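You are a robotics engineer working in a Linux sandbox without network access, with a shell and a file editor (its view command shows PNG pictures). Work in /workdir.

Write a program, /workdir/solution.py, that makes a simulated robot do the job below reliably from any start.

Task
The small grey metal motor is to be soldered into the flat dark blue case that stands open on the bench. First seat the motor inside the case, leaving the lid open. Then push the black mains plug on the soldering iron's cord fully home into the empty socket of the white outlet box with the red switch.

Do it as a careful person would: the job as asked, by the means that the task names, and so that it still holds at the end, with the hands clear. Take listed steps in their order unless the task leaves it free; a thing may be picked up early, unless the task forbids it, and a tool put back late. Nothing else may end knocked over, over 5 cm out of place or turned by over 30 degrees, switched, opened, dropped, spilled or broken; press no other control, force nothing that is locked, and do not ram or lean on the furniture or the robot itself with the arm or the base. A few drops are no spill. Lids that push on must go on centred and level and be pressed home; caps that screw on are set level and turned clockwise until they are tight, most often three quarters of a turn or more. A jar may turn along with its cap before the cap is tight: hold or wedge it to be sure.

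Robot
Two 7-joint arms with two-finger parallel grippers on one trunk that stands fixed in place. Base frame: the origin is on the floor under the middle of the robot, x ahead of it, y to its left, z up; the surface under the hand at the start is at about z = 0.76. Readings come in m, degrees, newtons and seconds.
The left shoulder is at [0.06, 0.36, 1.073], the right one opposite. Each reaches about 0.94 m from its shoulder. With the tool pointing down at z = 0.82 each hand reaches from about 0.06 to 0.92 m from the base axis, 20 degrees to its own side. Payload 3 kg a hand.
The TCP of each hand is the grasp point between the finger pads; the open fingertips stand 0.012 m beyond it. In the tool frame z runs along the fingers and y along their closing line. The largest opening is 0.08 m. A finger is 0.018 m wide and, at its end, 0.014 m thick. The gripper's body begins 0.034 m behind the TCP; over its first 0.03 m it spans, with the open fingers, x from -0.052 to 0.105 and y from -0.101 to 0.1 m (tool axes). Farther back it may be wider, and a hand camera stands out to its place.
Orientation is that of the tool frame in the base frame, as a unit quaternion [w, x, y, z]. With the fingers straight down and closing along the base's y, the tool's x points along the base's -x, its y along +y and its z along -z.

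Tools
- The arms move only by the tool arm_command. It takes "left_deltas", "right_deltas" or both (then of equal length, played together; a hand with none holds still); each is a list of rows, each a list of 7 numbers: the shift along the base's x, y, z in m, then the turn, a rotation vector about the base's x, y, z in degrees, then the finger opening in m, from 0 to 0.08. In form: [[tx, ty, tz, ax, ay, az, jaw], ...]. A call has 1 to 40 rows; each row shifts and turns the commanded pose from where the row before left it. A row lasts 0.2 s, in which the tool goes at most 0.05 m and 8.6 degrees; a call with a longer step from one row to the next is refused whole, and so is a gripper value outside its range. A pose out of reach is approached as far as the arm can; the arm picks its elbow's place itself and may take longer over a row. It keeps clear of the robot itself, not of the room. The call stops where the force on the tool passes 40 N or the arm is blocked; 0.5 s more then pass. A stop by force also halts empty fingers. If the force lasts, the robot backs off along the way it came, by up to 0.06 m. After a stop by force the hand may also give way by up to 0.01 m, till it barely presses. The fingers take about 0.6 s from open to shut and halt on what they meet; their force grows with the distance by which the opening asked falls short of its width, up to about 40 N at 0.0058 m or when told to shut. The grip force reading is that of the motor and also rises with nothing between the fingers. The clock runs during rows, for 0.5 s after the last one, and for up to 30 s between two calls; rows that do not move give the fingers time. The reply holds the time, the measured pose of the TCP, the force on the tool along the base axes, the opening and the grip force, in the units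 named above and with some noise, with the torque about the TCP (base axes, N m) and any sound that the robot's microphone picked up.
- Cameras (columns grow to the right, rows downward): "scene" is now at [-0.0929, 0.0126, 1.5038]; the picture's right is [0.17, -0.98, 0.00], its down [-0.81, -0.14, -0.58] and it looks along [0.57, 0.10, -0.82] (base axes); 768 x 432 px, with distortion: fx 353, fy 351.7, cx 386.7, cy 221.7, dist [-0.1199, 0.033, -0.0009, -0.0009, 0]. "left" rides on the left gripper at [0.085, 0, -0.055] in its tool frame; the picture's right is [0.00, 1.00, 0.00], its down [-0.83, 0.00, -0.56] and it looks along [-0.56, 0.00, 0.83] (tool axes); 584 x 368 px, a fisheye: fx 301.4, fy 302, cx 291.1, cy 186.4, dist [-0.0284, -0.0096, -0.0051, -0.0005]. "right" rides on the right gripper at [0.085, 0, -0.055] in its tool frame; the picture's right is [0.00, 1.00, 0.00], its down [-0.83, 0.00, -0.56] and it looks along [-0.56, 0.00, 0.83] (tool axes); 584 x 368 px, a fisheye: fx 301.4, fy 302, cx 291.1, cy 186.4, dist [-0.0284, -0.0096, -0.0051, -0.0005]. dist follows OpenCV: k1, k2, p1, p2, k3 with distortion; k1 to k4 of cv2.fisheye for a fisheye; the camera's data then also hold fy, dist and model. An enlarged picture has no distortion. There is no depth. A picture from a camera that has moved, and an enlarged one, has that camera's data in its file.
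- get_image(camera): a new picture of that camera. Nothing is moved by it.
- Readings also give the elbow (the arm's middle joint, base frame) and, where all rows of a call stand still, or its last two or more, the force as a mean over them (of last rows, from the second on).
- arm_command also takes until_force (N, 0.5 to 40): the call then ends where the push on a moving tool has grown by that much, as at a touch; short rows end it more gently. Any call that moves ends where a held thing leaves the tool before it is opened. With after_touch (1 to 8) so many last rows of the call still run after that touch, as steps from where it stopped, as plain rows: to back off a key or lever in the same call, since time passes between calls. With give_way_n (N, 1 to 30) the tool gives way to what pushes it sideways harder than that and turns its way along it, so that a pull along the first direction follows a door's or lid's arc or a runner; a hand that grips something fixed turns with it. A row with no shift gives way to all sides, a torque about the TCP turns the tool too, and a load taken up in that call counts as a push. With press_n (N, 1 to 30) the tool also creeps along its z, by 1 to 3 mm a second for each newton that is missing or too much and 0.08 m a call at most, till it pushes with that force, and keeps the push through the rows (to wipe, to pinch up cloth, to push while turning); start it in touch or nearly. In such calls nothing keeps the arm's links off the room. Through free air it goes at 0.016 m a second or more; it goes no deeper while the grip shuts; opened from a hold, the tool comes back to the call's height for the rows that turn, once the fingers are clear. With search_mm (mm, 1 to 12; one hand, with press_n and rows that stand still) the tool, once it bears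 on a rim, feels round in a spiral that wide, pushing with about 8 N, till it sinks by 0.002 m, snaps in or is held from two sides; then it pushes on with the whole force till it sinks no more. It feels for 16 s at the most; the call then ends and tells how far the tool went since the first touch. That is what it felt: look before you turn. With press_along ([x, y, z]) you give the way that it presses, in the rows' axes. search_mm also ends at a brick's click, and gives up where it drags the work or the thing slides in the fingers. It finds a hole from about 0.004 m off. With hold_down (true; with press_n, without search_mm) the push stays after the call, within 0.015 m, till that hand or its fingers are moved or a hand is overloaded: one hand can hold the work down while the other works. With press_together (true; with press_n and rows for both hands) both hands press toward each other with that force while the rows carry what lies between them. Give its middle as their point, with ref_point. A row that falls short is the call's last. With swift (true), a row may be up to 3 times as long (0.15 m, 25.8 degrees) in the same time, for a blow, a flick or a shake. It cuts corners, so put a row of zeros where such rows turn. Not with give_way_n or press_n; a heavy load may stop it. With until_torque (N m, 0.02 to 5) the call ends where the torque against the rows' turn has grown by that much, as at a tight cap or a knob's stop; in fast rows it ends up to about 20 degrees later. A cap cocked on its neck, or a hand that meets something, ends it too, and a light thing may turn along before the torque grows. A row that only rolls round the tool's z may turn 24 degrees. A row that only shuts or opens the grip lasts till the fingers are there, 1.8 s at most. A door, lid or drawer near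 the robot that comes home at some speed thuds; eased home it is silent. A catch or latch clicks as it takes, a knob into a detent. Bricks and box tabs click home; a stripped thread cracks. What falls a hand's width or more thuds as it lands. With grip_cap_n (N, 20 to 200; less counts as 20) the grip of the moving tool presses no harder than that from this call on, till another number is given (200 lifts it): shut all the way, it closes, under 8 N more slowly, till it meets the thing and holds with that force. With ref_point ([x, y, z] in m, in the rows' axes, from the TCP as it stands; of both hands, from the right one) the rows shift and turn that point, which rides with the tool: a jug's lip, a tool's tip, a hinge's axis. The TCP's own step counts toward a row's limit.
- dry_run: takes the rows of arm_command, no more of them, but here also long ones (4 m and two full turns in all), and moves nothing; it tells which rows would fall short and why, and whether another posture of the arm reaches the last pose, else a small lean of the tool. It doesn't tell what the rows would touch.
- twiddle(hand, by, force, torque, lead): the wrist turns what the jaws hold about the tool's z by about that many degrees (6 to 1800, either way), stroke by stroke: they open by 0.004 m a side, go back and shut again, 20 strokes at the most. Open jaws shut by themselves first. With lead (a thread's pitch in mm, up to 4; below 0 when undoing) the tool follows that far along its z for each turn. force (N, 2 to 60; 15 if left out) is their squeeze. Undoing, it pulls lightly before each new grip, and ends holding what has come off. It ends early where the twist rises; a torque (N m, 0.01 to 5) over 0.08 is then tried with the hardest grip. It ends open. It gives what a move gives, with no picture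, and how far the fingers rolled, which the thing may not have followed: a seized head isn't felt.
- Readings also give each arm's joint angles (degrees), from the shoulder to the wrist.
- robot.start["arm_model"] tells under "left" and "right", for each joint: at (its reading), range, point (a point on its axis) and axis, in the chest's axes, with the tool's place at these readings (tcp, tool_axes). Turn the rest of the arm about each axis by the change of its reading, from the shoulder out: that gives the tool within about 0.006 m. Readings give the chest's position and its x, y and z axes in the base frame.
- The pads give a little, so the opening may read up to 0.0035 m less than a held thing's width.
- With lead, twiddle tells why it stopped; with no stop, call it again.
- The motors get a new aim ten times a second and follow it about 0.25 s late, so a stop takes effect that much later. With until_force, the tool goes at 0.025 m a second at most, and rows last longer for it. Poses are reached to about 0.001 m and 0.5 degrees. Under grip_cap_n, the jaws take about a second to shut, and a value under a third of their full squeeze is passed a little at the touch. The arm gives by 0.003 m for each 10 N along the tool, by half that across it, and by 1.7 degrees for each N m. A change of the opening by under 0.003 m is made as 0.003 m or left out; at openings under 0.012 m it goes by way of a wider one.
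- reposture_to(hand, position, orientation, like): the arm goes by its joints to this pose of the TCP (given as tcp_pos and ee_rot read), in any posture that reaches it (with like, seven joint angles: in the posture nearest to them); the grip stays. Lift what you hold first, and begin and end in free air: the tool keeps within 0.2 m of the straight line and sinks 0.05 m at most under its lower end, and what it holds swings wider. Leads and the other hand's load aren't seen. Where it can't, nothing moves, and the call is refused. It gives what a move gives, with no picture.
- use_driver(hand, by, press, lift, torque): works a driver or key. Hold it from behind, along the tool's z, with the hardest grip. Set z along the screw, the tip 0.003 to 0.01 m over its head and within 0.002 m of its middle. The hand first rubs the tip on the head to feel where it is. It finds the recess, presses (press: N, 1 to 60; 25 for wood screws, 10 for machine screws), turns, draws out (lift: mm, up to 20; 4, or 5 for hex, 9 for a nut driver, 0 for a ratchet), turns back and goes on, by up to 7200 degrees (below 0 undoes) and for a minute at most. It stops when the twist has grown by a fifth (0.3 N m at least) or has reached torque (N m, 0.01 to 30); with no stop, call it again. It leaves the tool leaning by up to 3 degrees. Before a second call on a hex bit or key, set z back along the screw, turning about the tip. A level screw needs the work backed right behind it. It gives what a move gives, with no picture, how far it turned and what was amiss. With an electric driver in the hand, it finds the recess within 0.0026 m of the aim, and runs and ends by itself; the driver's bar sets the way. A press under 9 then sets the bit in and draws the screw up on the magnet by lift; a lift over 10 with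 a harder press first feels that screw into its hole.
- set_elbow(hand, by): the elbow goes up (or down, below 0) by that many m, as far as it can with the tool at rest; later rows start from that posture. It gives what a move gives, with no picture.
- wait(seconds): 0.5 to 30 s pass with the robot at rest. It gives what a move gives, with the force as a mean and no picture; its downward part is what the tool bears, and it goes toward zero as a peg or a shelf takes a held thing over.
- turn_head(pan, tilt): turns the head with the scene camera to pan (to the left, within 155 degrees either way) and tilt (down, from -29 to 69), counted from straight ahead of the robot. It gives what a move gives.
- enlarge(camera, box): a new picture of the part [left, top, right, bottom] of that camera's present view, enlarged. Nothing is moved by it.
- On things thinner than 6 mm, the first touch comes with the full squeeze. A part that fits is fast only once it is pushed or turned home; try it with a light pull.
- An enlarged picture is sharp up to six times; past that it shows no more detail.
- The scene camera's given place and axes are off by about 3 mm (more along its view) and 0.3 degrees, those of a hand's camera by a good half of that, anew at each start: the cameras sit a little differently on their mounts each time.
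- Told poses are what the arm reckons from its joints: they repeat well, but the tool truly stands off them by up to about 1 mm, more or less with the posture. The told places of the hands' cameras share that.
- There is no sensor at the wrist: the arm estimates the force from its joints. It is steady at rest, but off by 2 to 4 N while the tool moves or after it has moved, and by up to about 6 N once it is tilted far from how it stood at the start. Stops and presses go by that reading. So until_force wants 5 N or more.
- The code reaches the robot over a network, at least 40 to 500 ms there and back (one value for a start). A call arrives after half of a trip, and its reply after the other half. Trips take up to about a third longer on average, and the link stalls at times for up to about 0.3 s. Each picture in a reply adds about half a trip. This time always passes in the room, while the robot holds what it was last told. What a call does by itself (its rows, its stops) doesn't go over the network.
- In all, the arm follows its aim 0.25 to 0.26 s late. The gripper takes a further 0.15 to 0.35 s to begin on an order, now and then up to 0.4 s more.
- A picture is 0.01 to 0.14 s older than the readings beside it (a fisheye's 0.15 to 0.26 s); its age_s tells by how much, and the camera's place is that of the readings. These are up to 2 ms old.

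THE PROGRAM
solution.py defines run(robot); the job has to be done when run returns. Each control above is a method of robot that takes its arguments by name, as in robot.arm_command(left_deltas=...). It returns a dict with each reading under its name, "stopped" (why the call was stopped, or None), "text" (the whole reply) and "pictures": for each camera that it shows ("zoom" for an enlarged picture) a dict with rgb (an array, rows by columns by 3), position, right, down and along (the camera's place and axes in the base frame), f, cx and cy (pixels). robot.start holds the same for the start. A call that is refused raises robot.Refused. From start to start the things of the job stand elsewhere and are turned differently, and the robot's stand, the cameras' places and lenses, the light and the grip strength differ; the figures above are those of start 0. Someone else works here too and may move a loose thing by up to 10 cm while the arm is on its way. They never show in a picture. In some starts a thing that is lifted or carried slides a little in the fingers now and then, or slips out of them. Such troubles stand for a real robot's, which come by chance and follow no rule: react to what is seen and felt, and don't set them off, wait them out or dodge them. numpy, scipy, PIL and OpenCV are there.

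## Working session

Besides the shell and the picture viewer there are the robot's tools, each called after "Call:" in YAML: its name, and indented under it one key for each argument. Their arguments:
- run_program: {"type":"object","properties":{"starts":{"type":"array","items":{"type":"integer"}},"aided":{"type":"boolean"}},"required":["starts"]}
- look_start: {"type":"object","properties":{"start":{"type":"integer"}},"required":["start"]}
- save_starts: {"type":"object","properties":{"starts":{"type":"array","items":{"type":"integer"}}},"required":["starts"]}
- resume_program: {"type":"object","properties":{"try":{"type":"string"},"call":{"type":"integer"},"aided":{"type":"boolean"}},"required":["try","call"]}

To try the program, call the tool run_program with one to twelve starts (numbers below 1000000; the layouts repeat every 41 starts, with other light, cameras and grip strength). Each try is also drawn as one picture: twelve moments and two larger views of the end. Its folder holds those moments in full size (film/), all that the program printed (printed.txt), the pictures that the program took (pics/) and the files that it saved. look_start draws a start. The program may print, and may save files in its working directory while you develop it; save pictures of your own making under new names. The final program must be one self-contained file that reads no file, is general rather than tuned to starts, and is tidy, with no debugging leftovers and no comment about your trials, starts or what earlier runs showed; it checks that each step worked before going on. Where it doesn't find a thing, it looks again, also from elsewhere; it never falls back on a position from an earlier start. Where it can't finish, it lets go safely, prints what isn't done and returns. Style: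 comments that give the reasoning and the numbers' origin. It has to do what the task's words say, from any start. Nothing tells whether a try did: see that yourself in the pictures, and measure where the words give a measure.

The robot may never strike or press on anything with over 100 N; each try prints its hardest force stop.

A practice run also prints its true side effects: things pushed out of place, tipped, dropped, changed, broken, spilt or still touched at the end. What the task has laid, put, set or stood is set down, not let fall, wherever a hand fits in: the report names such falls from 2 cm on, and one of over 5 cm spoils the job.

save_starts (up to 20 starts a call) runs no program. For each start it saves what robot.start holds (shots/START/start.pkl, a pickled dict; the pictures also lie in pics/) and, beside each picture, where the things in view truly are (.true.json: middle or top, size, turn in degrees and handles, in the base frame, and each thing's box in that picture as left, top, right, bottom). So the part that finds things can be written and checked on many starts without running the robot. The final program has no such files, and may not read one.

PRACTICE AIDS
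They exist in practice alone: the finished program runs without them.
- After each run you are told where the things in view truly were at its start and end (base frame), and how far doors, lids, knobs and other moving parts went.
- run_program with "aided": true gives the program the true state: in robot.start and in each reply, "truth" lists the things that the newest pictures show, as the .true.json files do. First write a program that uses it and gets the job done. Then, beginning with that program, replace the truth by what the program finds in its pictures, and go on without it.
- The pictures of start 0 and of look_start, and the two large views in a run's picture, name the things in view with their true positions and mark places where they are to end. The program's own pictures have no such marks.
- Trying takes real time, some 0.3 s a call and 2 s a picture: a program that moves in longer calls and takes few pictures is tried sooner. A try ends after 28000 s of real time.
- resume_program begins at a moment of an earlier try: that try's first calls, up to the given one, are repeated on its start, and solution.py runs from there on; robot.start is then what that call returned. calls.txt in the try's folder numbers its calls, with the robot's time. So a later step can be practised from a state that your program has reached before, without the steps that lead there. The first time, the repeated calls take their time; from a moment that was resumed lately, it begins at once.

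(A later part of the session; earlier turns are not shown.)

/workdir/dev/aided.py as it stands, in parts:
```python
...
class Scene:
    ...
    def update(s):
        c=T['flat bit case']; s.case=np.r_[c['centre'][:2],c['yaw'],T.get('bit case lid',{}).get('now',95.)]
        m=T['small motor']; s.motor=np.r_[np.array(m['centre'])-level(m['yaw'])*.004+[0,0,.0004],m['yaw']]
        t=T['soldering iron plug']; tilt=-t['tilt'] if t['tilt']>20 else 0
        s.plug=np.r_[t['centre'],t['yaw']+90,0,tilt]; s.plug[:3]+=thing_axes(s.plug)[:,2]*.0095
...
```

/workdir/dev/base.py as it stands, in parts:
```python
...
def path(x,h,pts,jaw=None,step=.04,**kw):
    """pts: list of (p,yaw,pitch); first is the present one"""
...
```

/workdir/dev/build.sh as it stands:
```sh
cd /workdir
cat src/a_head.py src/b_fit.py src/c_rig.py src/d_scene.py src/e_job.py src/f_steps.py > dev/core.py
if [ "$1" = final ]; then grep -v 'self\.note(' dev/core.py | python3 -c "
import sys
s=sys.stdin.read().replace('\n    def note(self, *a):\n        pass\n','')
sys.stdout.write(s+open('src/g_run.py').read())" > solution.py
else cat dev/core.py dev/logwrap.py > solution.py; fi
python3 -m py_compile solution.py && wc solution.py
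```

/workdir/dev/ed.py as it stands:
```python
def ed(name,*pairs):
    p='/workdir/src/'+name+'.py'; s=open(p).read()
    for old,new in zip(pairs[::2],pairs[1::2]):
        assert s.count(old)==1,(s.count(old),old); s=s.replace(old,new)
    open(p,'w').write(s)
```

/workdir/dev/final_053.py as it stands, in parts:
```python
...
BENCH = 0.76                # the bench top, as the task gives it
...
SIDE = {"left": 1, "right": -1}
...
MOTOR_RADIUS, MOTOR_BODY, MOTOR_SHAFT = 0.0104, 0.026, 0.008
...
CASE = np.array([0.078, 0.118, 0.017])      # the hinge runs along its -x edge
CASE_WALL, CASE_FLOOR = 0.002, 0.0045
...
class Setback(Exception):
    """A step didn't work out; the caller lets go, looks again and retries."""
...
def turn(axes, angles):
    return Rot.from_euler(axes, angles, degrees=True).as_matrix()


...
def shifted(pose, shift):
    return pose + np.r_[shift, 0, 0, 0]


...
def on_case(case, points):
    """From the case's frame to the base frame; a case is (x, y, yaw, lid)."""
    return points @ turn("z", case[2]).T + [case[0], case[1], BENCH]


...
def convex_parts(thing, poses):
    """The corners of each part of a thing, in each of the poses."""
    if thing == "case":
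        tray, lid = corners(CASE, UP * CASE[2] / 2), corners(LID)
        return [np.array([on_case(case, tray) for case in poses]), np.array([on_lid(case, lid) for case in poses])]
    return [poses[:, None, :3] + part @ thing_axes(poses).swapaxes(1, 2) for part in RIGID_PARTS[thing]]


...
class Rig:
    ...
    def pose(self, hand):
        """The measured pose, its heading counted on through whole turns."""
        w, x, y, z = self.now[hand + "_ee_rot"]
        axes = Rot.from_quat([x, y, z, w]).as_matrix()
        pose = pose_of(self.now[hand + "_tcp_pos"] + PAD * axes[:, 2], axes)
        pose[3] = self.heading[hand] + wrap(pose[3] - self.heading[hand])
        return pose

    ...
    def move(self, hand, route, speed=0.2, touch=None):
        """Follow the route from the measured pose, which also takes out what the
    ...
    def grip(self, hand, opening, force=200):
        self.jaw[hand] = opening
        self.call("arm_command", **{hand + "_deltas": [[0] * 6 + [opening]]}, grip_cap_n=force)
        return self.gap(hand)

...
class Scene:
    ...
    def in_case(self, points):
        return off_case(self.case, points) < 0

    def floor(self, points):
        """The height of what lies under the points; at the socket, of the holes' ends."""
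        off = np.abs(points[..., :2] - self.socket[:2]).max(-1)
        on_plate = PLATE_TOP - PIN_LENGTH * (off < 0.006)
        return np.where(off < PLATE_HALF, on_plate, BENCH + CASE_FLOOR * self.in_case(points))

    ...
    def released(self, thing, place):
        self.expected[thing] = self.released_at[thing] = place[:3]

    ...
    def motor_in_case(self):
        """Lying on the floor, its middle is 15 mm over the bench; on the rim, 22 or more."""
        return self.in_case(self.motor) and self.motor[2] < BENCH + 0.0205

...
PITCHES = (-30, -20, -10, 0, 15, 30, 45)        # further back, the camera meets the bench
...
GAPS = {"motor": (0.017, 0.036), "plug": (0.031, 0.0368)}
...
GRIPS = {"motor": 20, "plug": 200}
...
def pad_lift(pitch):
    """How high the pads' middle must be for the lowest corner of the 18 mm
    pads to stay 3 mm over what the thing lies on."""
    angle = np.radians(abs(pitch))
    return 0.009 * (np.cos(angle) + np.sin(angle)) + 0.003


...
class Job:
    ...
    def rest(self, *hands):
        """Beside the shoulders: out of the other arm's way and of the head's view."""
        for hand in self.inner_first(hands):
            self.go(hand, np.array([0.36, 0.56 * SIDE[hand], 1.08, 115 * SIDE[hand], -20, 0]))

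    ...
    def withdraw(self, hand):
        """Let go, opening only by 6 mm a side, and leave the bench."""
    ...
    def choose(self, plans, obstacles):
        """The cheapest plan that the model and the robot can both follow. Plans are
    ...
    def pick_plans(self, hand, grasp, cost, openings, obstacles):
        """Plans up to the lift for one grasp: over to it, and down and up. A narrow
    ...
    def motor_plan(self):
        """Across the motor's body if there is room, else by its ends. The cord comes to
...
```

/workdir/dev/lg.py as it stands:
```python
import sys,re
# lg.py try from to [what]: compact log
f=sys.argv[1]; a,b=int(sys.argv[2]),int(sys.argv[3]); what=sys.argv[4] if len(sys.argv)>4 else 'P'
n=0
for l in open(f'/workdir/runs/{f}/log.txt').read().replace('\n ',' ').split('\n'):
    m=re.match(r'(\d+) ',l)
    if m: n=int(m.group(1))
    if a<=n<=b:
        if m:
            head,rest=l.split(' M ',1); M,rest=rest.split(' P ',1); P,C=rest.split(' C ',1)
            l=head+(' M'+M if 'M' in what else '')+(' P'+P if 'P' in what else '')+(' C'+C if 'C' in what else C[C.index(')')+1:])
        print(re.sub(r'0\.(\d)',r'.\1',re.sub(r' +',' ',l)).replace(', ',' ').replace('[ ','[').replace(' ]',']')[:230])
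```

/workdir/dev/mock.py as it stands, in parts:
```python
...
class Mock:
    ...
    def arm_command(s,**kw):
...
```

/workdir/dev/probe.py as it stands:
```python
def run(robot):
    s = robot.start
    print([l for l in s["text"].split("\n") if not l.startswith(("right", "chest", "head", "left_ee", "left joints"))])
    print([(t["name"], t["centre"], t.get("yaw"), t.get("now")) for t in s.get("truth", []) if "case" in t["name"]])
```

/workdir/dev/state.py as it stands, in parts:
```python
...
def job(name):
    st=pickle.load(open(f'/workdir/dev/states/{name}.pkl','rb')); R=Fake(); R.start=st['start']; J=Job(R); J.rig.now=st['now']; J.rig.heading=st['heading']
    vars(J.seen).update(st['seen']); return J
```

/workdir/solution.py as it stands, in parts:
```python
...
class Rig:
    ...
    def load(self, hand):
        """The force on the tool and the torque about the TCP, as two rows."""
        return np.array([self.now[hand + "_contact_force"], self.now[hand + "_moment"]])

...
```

```bash
cd /workdir && cp dev/final_053.py solution.py && R=$(ls runs | tail -1) && echo $R && python3 dev/lg.py $R 0 200 MC | cut -c1-190 | head -50
```

```text
055_start144
2 7.5 r [.3598 -.5606 1.0797] [-114.9 -2.1 -0.] [1.1 .9 2.2] .08 M([.705 .019 .775] -63.0 147) C([.704 -.003 .768] -16.0) 94.3 
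4 74.3 l [.3596 .5607 1.0805] [1.15e+02 -2.02e+01 1.00e-01] [-.3 -2.4 0.] .08 M([.705 .019 .775] -63.0 147) C([.704 -.003 .768] -16.0) 94.3 
# find_socket [7.8 -.3 .0] yaw -.1 .3s
9 79.8 l [.613 .2491 1.0499] [90. .1 .1] [-.5 -1.2 .4] .08 M([.705 .019 .775] -63.0 147) C([.704 -.003 .768] -16.0) 94.3 
11 83.8 r [.6127 -.1701 1.0496] [-9.2 -.2 -.1] [.4 1.4 0.] .08 M([.705 .019 .775] -63.0 147) C([.704 -.003 .768] -16.0) 94.3 
# best_fit case at [.704 -.002 199.477] match .68 seen 1.968 n3 err [-.2 1.4] yaw -.5 lid 94.3/94.3 2.4s
# best_fit plug at [.654 .092 .791] match .84 seen .480 n3 err [.4 .7 .7] yaw .8 tilt -1,-1/1 2.0s
# best_fit motor at [.703 .024 .775] match .66 seen .304 n3 err [-.6 1.3 -.3] yaw -.4 tilt -2/147 .5s
# survey missing None socket [-.2 .2 .0] yaw -.2 | M [-.6 1.3 -.3] yaw -.4 tilt -2/147 | P [.4 .7 .7] yaw .8 tilt -1,-1/1 | clutter 4866 cord 2051 7.9s
# survey ended 8.2s
# choose none .0s
# choose none .0s
# choose none .0s
# choose none .0s
# seat_motor ended 1.1s
# best_fit case at [.704 -.002 199.509] match .68 seen 1.968 n3 err [-.2 1.5] yaw -.5 lid 94.3/94.3 2.6s
# best_fit plug at [.654 .092 .791] match .84 seen .480 n3 err [.4 .8 .8] yaw .7 tilt -1,-1/1 2.0s
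# best_fit motor at [.703 .024 .775] match .67 seen .304 n3 err [-.5 1.2 -.3] yaw -.2 tilt -2/147 .4s
# survey missing None socket [-.2 .2 .0] yaw -.2 | M [-.5 1.2 -.3] yaw -.2 tilt -2/147 | P [.4 .8 .8] yaw .7 tilt -1,-1/1 | clutter 4940 cord 1960 6.4s
# survey ended 6.4s
```

```bash
cd /workdir && cat dev/state.py dev/t_motor.py; ls dev/states | tr '\n' ' '; nproc; grep -n -A8 "^RIGID_PARTS" src/b_fit.py; grep -n -A8 -E "^def (on_case|off_case|wall_skin|lid_skin|level|raised|upright)\(" src/*.py; python3 -c "
import pickle; L=pickle.load(open('dev/layouts.pkl','rb')); print(type(L), len(L)); k=list(L)[0]; print(str(L[k] if isinstance(L,dict) else k)[:400])"; cp dev/probe.py solution.py
```

```text
import sys,pickle,numpy as np
G={}; exec(compile(open('/workdir/dev/core.py').read(),'core','exec'),G); globals().update({k:v for k,v in G.items() if not k.startswith('__')})
class Fake:
    class Refused(Exception): pass
    def dry_run(s,**k): return {'text':''}
def job(name):
    st=pickle.load(open(f'/workdir/dev/states/{name}.pkl','rb')); R=Fake(); R.start=st['start']; J=Job(R); J.rig.now=st['now']; J.rig.heading=st['heading']
    vars(J.seen).update(st['seen']); return J
# the first motor plan of recorded tries, by the current sources
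import sys; sys.path.insert(0,'/workdir/dev')
from replay import *
import time
for run in sys.argv[1:]:
    G,R=load(run,wrap=False,src=f'/workdir/dev/cores/{run[:3]}.py'); J0=G['Job'](R)
    try: J0.let_go(); J0.survey(); J0.rest('left','right')
    except End as e: print(run,e); continue
    N,_=load(run,1,wrap=False); J=N['Job'](R); J.rig.__dict__.update({k:v for k,v in J0.rig.__dict__.items() if k!='models'})
    J.seen.__dict__.update({k:v for k,v in J0.seen.__dict__.items() if k!='rig'}); J.rig.can_follow=lambda *a:True
    t=time.time(); p=J.motor_plan()
    print(run,p and (p.hand,round(float(p.cost),2),p.grasp[3:5].round(),np.array(p.legs[2].route)[:,2].round(2) if p.aside is None else 'aside'),f'{time.time()-t:.1f}s',flush=True)
m_020_start9.pkl m_022_start25.pkl m_022_start26.pkl m_022_start29.pkl m_024_start27.pkl m_024_start55.pkl m_024_start64.pkl m_024_start65.pkl m_025_start56.pkl m_026_start41.pkl m_026_start42.pkl m_026_start43.pkl m_026_start45.pkl m_026_start46.pkl m_026_start47.pkl m_026_start48.pkl m_027_start51.pkl m_027_start53.pkl m_027_start54.pkl m_027_start57.pkl m_027_start59.pkl m_027_start60.pkl m_028_start21.pkl m_028_start52.pkl m_028_start61.pkl m_028_start63.pkl m_028_start69.pkl m_032_start116.pkl m_032_start17.pkl m_032_start34.pkl m_032_start38.pkl m_032_start75.pkl p_020_start9.pkl p_022_start25.pkl p_022_start26.pkl p_022_start29.pkl p_024_start27.pkl p_024_start55.pkl p_024_start64.pkl p_024_start65.pkl p_025_start56.pkl p_026_start41.pkl p_026_start42.pkl p_026_start43.pkl p_026_start45.pkl p_026_start46.pkl p_026_start47.pkl p_026_start48.pkl p_027_start51.pkl p_027_start53.pkl p_027_start54.pkl p_027_start57.pkl p_027_start59.pkl p_027_start60.pkl p_028_start21.pkl p_028_start52.pkl p_028_start61.pkl p_028_start63.pkl p_028_start69.pkl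 p_032_start116.pkl p_032_start17.pkl p_032_start34.pkl p_032_start38.pkl p_032_start75.pkl 2
96:RIGID_PARTS = {
97-    "motor": [rod(MOTOR_RADIUS, (-MOTOR_BODY / 2, 0, 0), (MOTOR_BODY / 2, 0, 0)),
98-              rod(0.001, (MOTOR_BODY / 2, 0, 0), (MOTOR_BODY / 2 + MOTOR_SHAFT, 0, 0))],
99-    "plug": [rounded_box(PLUG - 0.0005, PLUG_ROUNDING),
100-             rod(RELIEF_RADIUS, (0, 0, RELIEF_END[2]), RELIEF_END),
101-             *(rod(PIN_RADIUS, (0, y, 0), (0, y, TIPS[2])) for y in (-PIN_SPACING / 2, PIN_SPACING / 2))]}
102-
103-
104-def convex_parts(thing, poses):
src/a_head.py:69:def level(angle):
src/a_head.py-70-    """The level unit vector with that bearing."""
src/a_head.py-71-    return turn("z", angle)[..., 0]
src/a_head.py-72-
src/a_head.py-73-
src/a_head.py-74-def spacing(a, b):
src/a_head.py-75-    """The level distance between two places or poses."""
src/a_head.py-76-    return np.linalg.norm(a[:2] - b[:2])
src/a_head.py-77-
--
src/a_head.py:105:def raised(pose, height):
src/a_head.py-106-    return shifted(pose, UP * max(0.0, height - pose[2]))
src/a_head.py-107-
src/a_head.py-108-
src/a_head.py:109:def upright(pose):
src/a_head.py-110-    return np.r_[pose[:4], 0, 0]
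src/a_head.py-111-
src/a_head.py-112-
src/a_head.py-113-def sample(route, step, angle):
src/a_head.py-114-    """Poses along a route (or a batch of routes), its first one left out."""
src/a_head.py-115-    poses = []
src/a_head.py-116-    for a, b in zip(route, route[1:]):
src/a_head.py-117-        change = b - a
--
src/a_head.py:135:def on_case(case, points):
src/a_head.py-136-    """From the case's frame to the base frame; a case is (x, y, yaw, lid)."""
src/a_head.py-137-    return points @ turn("z", case[2]).T + [case[0], case[1], BENCH]
src/a_head.py-138-
src/a_head.py-139-
src/a_head.py:140:def off_case(case, points):
src/a_head.py-141-    """How far the points lie outside the case's walls, seen from above."""
src/a_head.py-142-    local = (points[..., :2] - case[:2]) @ turn("z", case[2])[:2, :2]
src/a_head.py-143-    return (np.abs(local) - CASE[:2] / 2).max(-1)
src/a_head.py-144-
src/a_head.py-145-
src/a_head.py-146-def on_lid(case, points):
src/a_head.py-147-    """The same from a frame in the middle of the lid."""
src/a_head.py-148-    from_hinge = points + [CASE[0] / 2, 0, CASE_WALL / 2]
--
src/a_head.py:152:def wall_skin(case):
src/a_head.py-153-    tray = box_skin(CASE)
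src/a_head.py-154-    return on_case(case, tray[(np.abs(tray[:, :2]) > CASE[:2] / 2 - 1e-6).any(1)] + UP * CASE[2] / 2)
src/a_head.py-155-
src/a_head.py-156-
src/a_head.py:157:def lid_skin(case):
src/a_head.py-158-    return on_lid(case, box_skin(LID))
src/a_head.py-159-
src/a_head.py-160-
src/a_head.py-161-def thing_axes(thing):
src/a_head.py-162-    """The motor and the plug are (x, y, z, yaw, roll, tilt) of the middle of
src/a_head.py-163-    the body. Tilt lifts the motor's shaft, and swings the pins away from the cord."""
src/a_head.py-164-    return turn("ZXY", thing[..., 3:] * [1, 1, -1])
src/a_head.py-165-
<class 'dict'> 41
(0.885, 0.04, 0.607, 0.088, -162.0)
```

Call:
resume_program:
  try: "053_start144"
  call: 135

```text
start 144: the program ran to its end; ended at 190 s after 0 calls; force stops 0; side effects: iron plug is still touched; small motor was dropped, not set down; picture: runs/056_start144/film.png
truly, at the start (base frame, m): small motor middle [0.698, 0.089, 0.771], turned 115.0 degrees; flat bit case middle [0.694, -0.017, 0.768], turned -146.0 degrees; soldering iron plug middle [0.654, 0.091, 0.781], turned -17.0 degrees; socket middle [0.885, 0.04, 0.79], turned -90.0 degrees; soldering iron cord middle [0.595, 0.283, 0.764]; large screwdriver middle [0.71, 0.335, 0.771], turned -15.0 degrees; nipper handle middle [0.715, 0.34, 0.778], turned to 29.8 degrees (shut 0.0, open 30.0); small screwdriver middle [0.733, 0.292, 0.767], turned -18.0 degrees; wire nippers middle [0.708, 0.387, 0.767], turned 5.0 degrees; red test probe middle [0.77, 0.368, 0.77], turned -137.0 degrees; old toothbrush middle [0.793, 0.354, 0.767], turned -37.0 degrees; black test probe middle [0.759, 0.439, 0.766], turned 10.0 degrees; bit case lid middle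 [0.73, 0.008, 0.816], turned to 95.0 degrees (shut 0.0, open 95.0); white solvent dish middle [0.59, -0.29, 0.777], turned -90.0 degrees; red meter plug middle [0.781, 0.492, 0.793], turned -87.0 degrees; blue bottle cap middle [0.75, -0.295, 0.871], turned -90.0 degrees
truly, at the end (base frame, m): small motor middle [0.705, 0.019, 0.775], turned -63.0 degrees; flat bit case middle [0.704, -0.003, 0.768], turned -160.0 degrees; soldering iron plug middle [0.885, 0.04, 0.804], turned -90.0 degrees; socket middle [0.885, 0.04, 0.79], turned -90.0 degrees; bench outlet switch middle [0.886, -0.026, 0.796], turned to -12.0 degrees (shut -12.0, open 12.0); bit case lid middle [0.745, 0.012, 0.816], turned to 94.3 degrees (shut 0.0, open 95.0); test lamp middle [0.84, -0.145, 0.784], turned -85.0 degrees; rusty old soldering tip middle [0.936, 0.226, 0.767], turned -145.0 degrees; red shrink sleeve middle [1.071, -0.285, 0.881], turned 0.0 degrees; black bit tray middle [0.922, 0.237, 0.772], turned -93.0 degrees; blue bottle cap middle [0.75, -0.295, 0.871], turned -90.0 degrees; salvage drawer middle [1.089, -0.208, 0.889], slid to 0.0 (shut 0.0, open 0.105); yellow shrink sleeve middle [1.071, -0.305, 0.881], turned 0.0 degrees; worn soldering tip middle [0.904, 0.242, 0.767], turned -113.0 degrees; worn soldering tip middle [0.934, 0.236, 0.767], turned -143.0 degrees; sleeves drawer middle [1.089, -0.295, 0.889], slid to 0.0 (shut 0.0, open 0.105)
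truly, parts that move: nipper handle turns from 0 (shut) to 30 (open) degrees: 29.8 at the start, 29.8 to 29.8 on the way, 29.8 at the end; bit case lid turns from 0 (shut) to 95 (open) degrees: 95 at the start, 94.3 to 95 on the way, 94.3 at the end; bench outlet switch turns from -12 (shut) to 12 (open) degrees: -12 at the start, -12 to -12 on the way, -12 at the end; stand solder reel turns from -720 (shut) to 720 (open) degrees: 0 at the start, 0 to 0 on the way, 0 at the end; salvage drawer slides from 0 (shut) to 105 (open) mm: 0 at the start, 0 to 0 on the way, 0 at the end; sleeves drawer slides from 0 (shut) to 105 (open) mm: 0 at the start, 0 to 0 on the way, 0 at the end; cells drawer slides from 0 (shut) to 105 (open) mm: 0 at the start, 0 to 0 on the way, 0 at the end; resistors drawer slides from 0 (shut) to 105 (open) mm: 0 at the start, 0 to 0 on the way, 0 at the end
['clock: 189.8', 'left_tcp_pos: [0.8759, 0.0399, 0.8195]', 'left_contact_force: [-2.3, -0.9, 15.3]', 'left_mean force: [-2.58, -1.01, 15.82]', 'left_moment: [0.14, -0.25, 0.18]', 'left_finger_gap: 0.0339', 'left_gripper_force: 37.9', 'left_joint angles: [3.4, 84.5, 50.9, 41.0, -80.4, 46.2, -130.1]', 'left_elbow: [0.3752, 0.2769, 1.0509]', 'heard: snap']
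[]
```

```bash
cd /workdir && cp dev/final_053.py solution.py && wc -l solution.py
```

```text
1834 solution.py
```

```bash
cd /workdir && cat > solution.py <<'E'
def run(robot):
    def go(dz, jaw=0.0):
        r = robot.arm_command(left_deltas=[[0,0,dz,0,0,0,jaw]]+[[0,0,0,0,0,0,jaw]]*3)
        t = [t for t in r["truth"] if t["name"] == "soldering iron plug"][0]
        print(dz, jaw, r["left_tcp_pos"], r["left_contact_force"], t["centre"], t.get("tilt"), [l for l in r["text"].split("\n") if "heard" in l])
        return r
    r = go(0)
    while r["left_contact_force"][2] < 29: r = go(-0.002)
    while r["left_contact_force"][2] > 2: r = go(0.003)
    go(0, 0.047)
E
```

```text
(no output)
```

Call:
resume_program:
  try: "053_start144"
  call: 135
  aided: true

```text
start 144: the program ran to its end; ended at 212 s after 15 calls; force stops 0; side effects: small motor was dropped, not set down; picture: runs/057_start144/film.png
truly, at the start (base frame, m): small motor middle [0.698, 0.089, 0.771], turned 115.0 degrees; flat bit case middle [0.694, -0.017, 0.768], turned -146.0 degrees; soldering iron plug middle [0.654, 0.091, 0.781], turned -17.0 degrees; socket middle [0.885, 0.04, 0.79], turned -90.0 degrees; soldering iron cord middle [0.595, 0.283, 0.764]; large screwdriver middle [0.71, 0.335, 0.771], turned -15.0 degrees; nipper handle middle [0.715, 0.34, 0.778], turned to 29.8 degrees (shut 0.0, open 30.0); small screwdriver middle [0.733, 0.292, 0.767], turned -18.0 degrees; wire nippers middle [0.708, 0.387, 0.767], turned 5.0 degrees; red test probe middle [0.77, 0.368, 0.77], turned -137.0 degrees; old toothbrush middle [0.793, 0.354, 0.767], turned -37.0 degrees; black test probe middle [0.759, 0.439, 0.766], turned 10.0 degrees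; bit case lid middle [0.73, 0.008, 0.816], turned to 95.0 degrees (shut 0.0, open 95.0); white solvent dish middle [0.59, -0.29, 0.777], turned -90.0 degrees; red meter plug middle [0.781, 0.492, 0.793], turned -87.0 degrees; blue bottle cap middle [0.75, -0.295, 0.871], turned -90.0 degrees
truly, at the end (base frame, m): small motor middle [0.705, 0.019, 0.775], turned -63.0 degrees; flat bit case middle [0.704, -0.003, 0.768], turned -160.0 degrees; soldering iron plug middle [0.885, 0.04, 0.804], turned -90.0 degrees; socket middle [0.885, 0.04, 0.79], turned -90.0 degrees; bench outlet switch middle [0.886, -0.026, 0.796], turned to -12.0 degrees (shut -12.0, open 12.0); bit case lid middle [0.745, 0.012, 0.816], turned to 94.3 degrees (shut 0.0, open 95.0); test lamp middle [0.84, -0.145, 0.784], turned -85.0 degrees; rusty old soldering tip middle [0.936, 0.226, 0.767], turned -145.0 degrees; red shrink sleeve middle [1.071, -0.285, 0.881], turned 0.0 degrees; black bit tray middle [0.922, 0.237, 0.772], turned -93.0 degrees; salvage drawer middle [1.089, -0.208, 0.889], slid to 0.0 (shut 0.0, open 0.105); blue bottle cap middle [0.75, -0.295, 0.871], turned -90.0 degrees; yellow shrink sleeve middle [1.071, -0.305, 0.881], turned 0.0 degrees; worn soldering tip middle [0.904, 0.242, 0.767], turned -113.0 degrees; worn soldering tip middle [0.934, 0.236, 0.767], turned -143.0 degrees; sleeves drawer middle [1.089, -0.295, 0.889], slid to 0.0 (shut 0.0, open 0.105)
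truly, parts that move: nipper handle turns from 0 (shut) to 30 (open) degrees: 29.8 at the start, 29.8 to 29.8 on the way, 29.8 at the end; bit case lid turns from 0 (shut) to 95 (open) degrees: 95 at the start, 94.3 to 95 on the way, 94.3 at the end; bench outlet switch turns from -12 (shut) to 12 (open) degrees: -12 at the start, -12 to -12 on the way, -12 at the end; salvage drawer slides from 0 (shut) to 105 (open) mm: 0 at the start, 0 to 0 on the way, 0 at the end; sleeves drawer slides from 0 (shut) to 105 (open) mm: 0 at the start, 0 to 0 on the way, 0 at the end
0 0.0 [0.8759, 0.0399, 0.8193] [-1.3, -1.7, 15.0] [0.885, 0.04, 0.804] 1 []
-0.002 0.0 [0.8759, 0.0399, 0.8192] [-0.8, -3.2, 17.2] [0.885, 0.04, 0.804] 1 []
-0.002 0.0 [0.876, 0.0398, 0.8191] [-2.8, -2.2, 20.6] [0.885, 0.04, 0.804] 1 []
-0.002 0.0 [0.876, 0.0398, 0.8191] [-3.3, -2.4, 22.7] [0.885, 0.04, 0.804] 1 []
-0.002 0.0 [0.8761, 0.0397, 0.819] [-6.9, -0.2, 25.4] [0.885, 0.04, 0.804] 0 []
-0.002 0.0 [0.8761, 0.0397, 0.819] [-7.0, -0.5, 27.9] [0.885, 0.04, 0.804] 0 []
-0.002 0.0 [0.8762, 0.0398, 0.8188] [-9.0, 0.2, 30.7] [0.885, 0.04, 0.804] 0 []
0.003 0.0 [0.8763, 0.0398, 0.8188] [-7.7, 0.5, 28.3] [0.885, 0.04, 0.804] 0 []
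0.003 0.0 [0.8763, 0.0398, 0.8188] [-4.9, -2.0, 22.4] [0.885, 0.04, 0.804] 0 []
0.003 0.0 [0.8763, 0.0398, 0.8187] [-1.5, -2.3, 18.4] [0.885, 0.04, 0.804] 0 []
0.003 0.0 [0.8763, 0.0398, 0.8187] [4.2, -3.9, 10.9] [0.885, 0.04, 0.804] 0 []
0.003 0.0 [0.8763, 0.0398, 0.8187] [4.4, -4.8, 8.2] [0.885, 0.04, 0.804] 0 []
0.003 0.0 [0.8762, 0.0398, 0.8187] [7.1, -5.8, 3.7] [0.885, 0.04, 0.804] 0 []
0.003 0.0 [0.8762, 0.0398, 0.8187] [9.6, -6.7, -0.9] [0.885, 0.04, 0.804] 0 []
0 0.047 [0.8763, 0.0398, 0.8188] [-0.7, -1.9, -1.0] [0.885, 0.04, 0.804] 0 []
```

```bash
cd /workdir && cp dev/final_053.py solution.py && cat > dev/t_incase.py <<'E'
# motors lying anywhere in the case: is there a plan?
import sys,os,time; sys.path.insert(0,'/workdir/dev')
from state import *
from multiprocessing import Pool
names=sorted(f[:-4] for f in os.listdir('/workdir/dev/states') if f.startswith('m_'))
seen_l={}; 
for n in names: seen_l.setdefault(int(n.split('start')[1])%41,n)
names=list(seen_l.values())
def motor_at(case,rng):
    yaw=rng.choice([rng.uniform(0,360),90*rng.integers(4)+rng.normal()*3])
    pts=np.concatenate(convex_parts('motor',np.array([[0,0,0,yaw,0,0.]])),1)[0][:,:2]
    lo,hi=-CASE[:2]/2+CASE_WALL-pts.min(0),CASE[:2]/2-CASE_WALL-pts.max(0)
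    p=np.clip(rng.uniform(lo-(hi-lo)*.3,hi+(hi-lo)*.3),lo,hi)
    return np.r_[on_case(case,np.r_[p,CASE_FLOOR+MOTOR_RADIUS]),case[2]+yaw,0,0],np.r_[p*1e3,yaw].round().astype(int)
def one(a):
    i,n=a; J=job(n); rng=np.random.default_rng(i+int(sys.argv[2])); out=[]
    for k in range(int(sys.argv[1])):
        J.seen.motor,rel=motor_at(J.seen.case,rng); t=time.time()
        p=J.motor_plan(); kind='-' if p is None else 'D' if p.aside is None else 'A'
        if p is None and hasattr(J,'raking_plan'): kind='R' if J.raking_plan() else '-'
        out.append((kind,rel.tolist(),time.time()-t))
    return n,J.seen.case,out
if __name__=='__main__':
    import collections; C=collections.Counter(); T=[]
    for n,c,out in Pool(2).imap(one,list(enumerate(names))):
        C.update(o[0] for o in out); T+=[o[2] for o in out]
        if len(sys.argv)>3: print(n[6:],c[:3].round(2).tolist(),''.join(o[0] for o in out),[o[1] for o in out if o[0]=='-'],flush=True)
    print(C,'time',np.mean(T).round(1),np.max(T).round(1))
E
OMP_NUM_THREADS=1 timeout 550 python3 dev/t_incase.py 6 0
```

```text
Counter({'D': 91, '-': 89}) time 2.1 9.2
```

```bash
cd /workdir && python3 - <<'E'
import sys; sys.path.insert(0,'/workdir/dev')
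from ed import ed
ed('e_job',
'''MOTOR_AHEAD = 0.004 ''','''ALONG_LID = (0, -25, 25, 180, 155, 205)         # headings from the case's at which the wide hand passes the lid
MOTOR_AHEAD = 0.004 ''')
ed('f_steps',
'''        self.layings_left = 3   # after these, a motor on its end is seated as it stands
''','''        self.layings_left = 3   # after these, a motor on its end is seated as it stands
        self.rakings_left = 4   # after these, one that fell into the case is left where it lies
''',
'''    def fetch(self, thing, make_plan):
        """Go over the thing, plan anew from a close look, and take it; it may be
        moved until the last moment. Returns the plan with the rest of the way."""
''','''    def reach_for(self, thing, make_plan):
        """Go over the thing, plan anew from a close look, and put the open fingers round
        it; it may be moved until the last moment. Returns the plan with the rest of the way."""
''',
'''            raise Setback(f"the fingers met something above the {thing}")
        if not GAPS[thing][0] < rig.grip(hand, 0.0, GRIPS[thing]) < GAPS[thing][1]:
''','''            raise Setback(f"the fingers met something above the {thing}")
        return plan

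    def fetch(self, thing, make_plan):
        """Take the thing and lift it. Returns the plan with the rest of the way."""
        plan = self.reach_for(thing, make_plan)
        if not GAPS[thing][0] < self.rig.grip(plan.hand, 0.0, GRIPS[thing]) < GAPS[thing][1]:
''',
'''        rig.move(hand, plan.legs[1].route[-2:], speed=0.08)
        return plan
''','''        self.rig.move(plan.hand, plan.legs[1].route[-2:], speed=0.08)
        return plan
''',
'itertools.product((0, -25, 25, 180, 155, 205), PITCHES','itertools.product(ALONG_LID, PITCHES',
'''        motor = self.seen.motor
        for soft in (("clutter", "plug", "cord"), ("clutter", "plug"), ("plug",)):
            obstacles, picks = self.seen.obstacles(*soft), []
''','''        motor = self.seen.motor
        if self.seen.in_case(motor) and (plan := self.centring_plan(CASE_FLOOR)):
            return plan
        for soft in (("clutter", "plug", "cord"), ("clutter", "plug"), ("plug",)):
            obstacles, picks = self.seen.obstacles(*soft), []
''',
'''    def seat_motor(self):
        """Carry the motor to the case and lower it until it touches the floor."""
        rig = self.rig
        # One that fell into the case is laid anew, but counts if it can't be taken.
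        self.motor_laid = self.seen.motor_in_case() and self.motor_plan() is None
        if self.motor_laid:
            return None
''','''    def centring_plan(self, height):
        """To bring a motor that has fallen into the case to its middle, the fingers reaching down
        to that height. The hand has to lie along the lid, so they go round the motor however it
        is turned; their 18 mm let them be 6 mm off its middle. The narrowest hold is the best."""
        motor, case, obstacles, plans = self.seen.motor, self.seen.case, self.seen.obstacles("plug"), []
        outline = np.concatenate(convex_parts("motor", motor[None]), 1)[0] - motor[:3]
        to_middle = (on_case(case, np.array([0.004, 0, 0])) - motor[:3]) * [1, 1, 0]
        for hand, heading, pitch, off in itertools.product(SIDE, ALONG_LID, PITCHES, (0, 0.006, -0.006)):
            ahead, across, _ = turn("z", case[2] + heading).T
            width, edge = np.ptp(outline @ across), (outline @ across).min()
            spot = motor[:3] + across * (edge + width / 2) + ahead * off
            grasp = np.r_[spot[:2], BENCH + height + pad_lift(pitch), case[2] + heading, pitch, 0]
            cost = 50 * (width + abs(off)) + 0.004 * abs(pitch)
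            for pick in self.pick_plans(hand, grasp, cost, (width + 0.012, width + 0.006), obstacles):
                there, down = pick.legs
                back, near, place = (shifted(pose, to_middle) for pose in down.route[1:4])
                legs = [there, down._replace(route=[*down.route[:-1], down.route[2]]),
                        down._replace(route=[down.route[2], near]),
                        down._replace(route=[near, near, near, place, near, back])]
                plans.append(pick._replace(legs=legs))
        return self.choose(plans, self.seen.obstacles("plug", "clutter")) or self.choose(plans, obstacles)

    def rake_motor(self):
        """Next to a wall of the case there is no room for a finger. But the motor
        stands 8 mm proud of the rim, so open fingers push it away from there."""
        self.rakings_left -= 1
        if self.rakings_left < 0:
            self.motor_laid = True
            raise Setback("the motor fell into the case and can't be taken again, so it stays as it fell")
        plan = self.reach_for("motor", lambda: self.centring_plan(CASE[2]))
        self.rig.move(plan.hand, [plan.legs[3].route[3]], speed=0.02, touch=8)
        self.seen.released("motor", self.rig.pose(plan.hand))
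        self.withdraw(plan.hand)

    def seat_motor(self):
        """Carry the motor to the case and lower it until it touches the floor.
        One that fell into the case is taken and set down as well."""
        rig, self.motor_laid = self.rig, False
        self.rest(*SIDE)
        if self.seen.in_case(self.seen.motor) and self.motor_plan() is None:
            return self.rake_motor()
''',
'''            if not rocking or (rig.snapped and force[2] > 15):
''','''            if not rocking or (rig.snapped and force[2] > 27):      # it snaps up to 1 mm short of home
''')
E
sed -i "s/hasattr(J,'raking_plan'): kind='R' if J.raking_plan()/True: kind='R' if J.centring_plan(CASE[2])/" dev/t_incase.py
bash dev/build.sh final && cp dev/final_053.py solution.py && OMP_NUM_THREADS=1 timeout 570 python3 dev/t_incase.py 5 0 v | cut -c1-170
```

```text
  1877  12479 100888 solution.py
start9 [0.71, 0.07, 12.55] DDRDD []
start25 [0.59, 0.18, 241.98] RDRRD []
start26 [0.6, -0.03, 15.87] DDDDD []
start29 [0.61, -0.06, 78.92] DDRDD []
start27 [0.61, 0.11, 227.19] RDDDD []
start55 [0.67, -0.2, 231.78] DDDDD []
start64 [0.8, 0.05, 66.18] D-DRR [[15, -43, 94]]
start65 [0.66, 0.21, 329.19] RDDDD []
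start56 [0.65, -0.1, 240.95] DDDDD []
start41 [0.64, 0.04, 267.12] RDDRD []
start42 [0.61, 0.09, 198.35] DDDDD []
start43 [0.6, -0.04, 354.82] DDDDD []
start45 [0.67, -0.04, 314.16] DDDDD []
start46 [0.6, 0.11, 98.44] DDDRD []
start47 [0.67, -0.02, 55.31] DDDRD []
start48 [0.54, 0.11, 115.55] DDDDR []
start51 [0.65, 0.0, 276.89] DDDRD []
start53 [0.61, -0.06, 66.97] RDDDD []
start54 [0.57, 0.02, 64.06] DDDDD []
start57 [0.63, 0.02, 307.65] RDDDR []
start59 [0.66, 0.03, 183.19] DDDDR []
start60 [0.55, -0.1, 244.02] DDDDR []
start21 [0.69, -0.02, 214.19] DDRDD []
start52 [0.64, 0.15, 269.09] DDDRD []
start61 [0.55, 0.13, 84.01] DDDDD []
start63 [0.69, -0.11, 235.73] DRDDD []
start69 [0.54, -0.18, 200.3] DDDDD []
start116 [0.75, 0.13, 296.12] RDDDR []
start17 [0.74, -0.16, 167.33] DRDDD []
start38 [0.7, 0.03, -40.93] DRD-R [[-24, 46, -2]]
Counter({'D': 120, 'R': 28, '-': 2}) time 2.0 6.0
```

```bash
cd /workdir && ls && ls dev src && cat dev/build.sh && cat dev/exp7.py && wc -l src/* && ls shots | head -50
```

```text
__pycache__
dev
fits
mont.py
pics
runs
shots
solution.py
src
start0
tab.py
dev:
aided.py
base.py
build.sh
build_aided.sh
casemoves.py
collect.py
core.py
cores
data.py
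dry.py
ds
ed.py
elbow.py
ev.sh
exp1.py
exp2.py
exp3.py
exp4.py
exp5.py
exp6.py
exp7.py
final_030.py
final_042.py
final_053.py
geo.py
harvest.py
kin.py
layouts.pkl
lg.py
logwrap.py
meas1.py
mkstate.py
mock.py
ortho.py
probe.py
replay.py
setdowns.py
sheet.py
slips.py
src_bak1
src_bak2
src_bak3
state.py
state_031_start34.pkl
states
stats.py
study.py
study2.py
t1.py
t34.py
t_64.py
t_arm.py
t_cord.py
t_dims.py
t_fit.py
t_fits.py
t_free.py
t_hand.py
t_held.py
t_incase.py
t_lay.py
t_map.py
t_mem.py
t_motor.py
t_reach.py
t_right.py
t_scene.py
t_shift.py
t_view.py
t_view2.py
v_arm.py
v_hand.py

src:
a_head.py
b_fit.py
c_rig.py
d_scene.py
e_job.py
f_steps.py
g_run.py
cd /workdir
cat src/a_head.py src/b_fit.py src/c_rig.py src/d_scene.py src/e_job.py src/f_steps.py > dev/core.py
if [ "$1" = final ]; then grep -v 'self\.note(' dev/core.py | python3 -c "
import sys
s=sys.stdin.read().replace('\n    def note(self, *a):\n        pass\n','')
sys.stdout.write(s+open('src/g_run.py').read())" > solution.py
else cat dev/core.py dev/logwrap.py > solution.py; fi
python3 -m py_compile solution.py && wc solution.py
def run(robot):
    st=pickle.load(open('/workdir/shots/%d/start.pkl'%START,'rb'))
    robot.start['arm_model']=st['arm_model']; robot.start.setdefault('truth',[])
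    pickle.dump(('start',{},_pack(robot.start)),REC)
    J=Job(robot); J.rig.heading={'left':90,'right':-90}
    J.rig.aim={h:J.rig.pose(h) for h in SIDE}
    def stop(): raise KeyboardInterrupt
    if MOTOR_ONLY: J.plug_in=stop
    try: J.work()
    except KeyboardInterrupt: print('motor done')
    except Exception: print('CRASH',traceback.format_exc()[-600:])
   306 src/a_head.py
   191 src/b_fit.py
   115 src/c_rig.py
   402 src/d_scene.py
    79 src/e_job.py
   786 src/f_steps.py
     4 src/g_run.py
  1883 total
0
1
10
11
12
13
14
144
15
16
17
18
19
2
20
21
22
23
24
25
26
27
28
29
3
4
5
6
7
8
9
```

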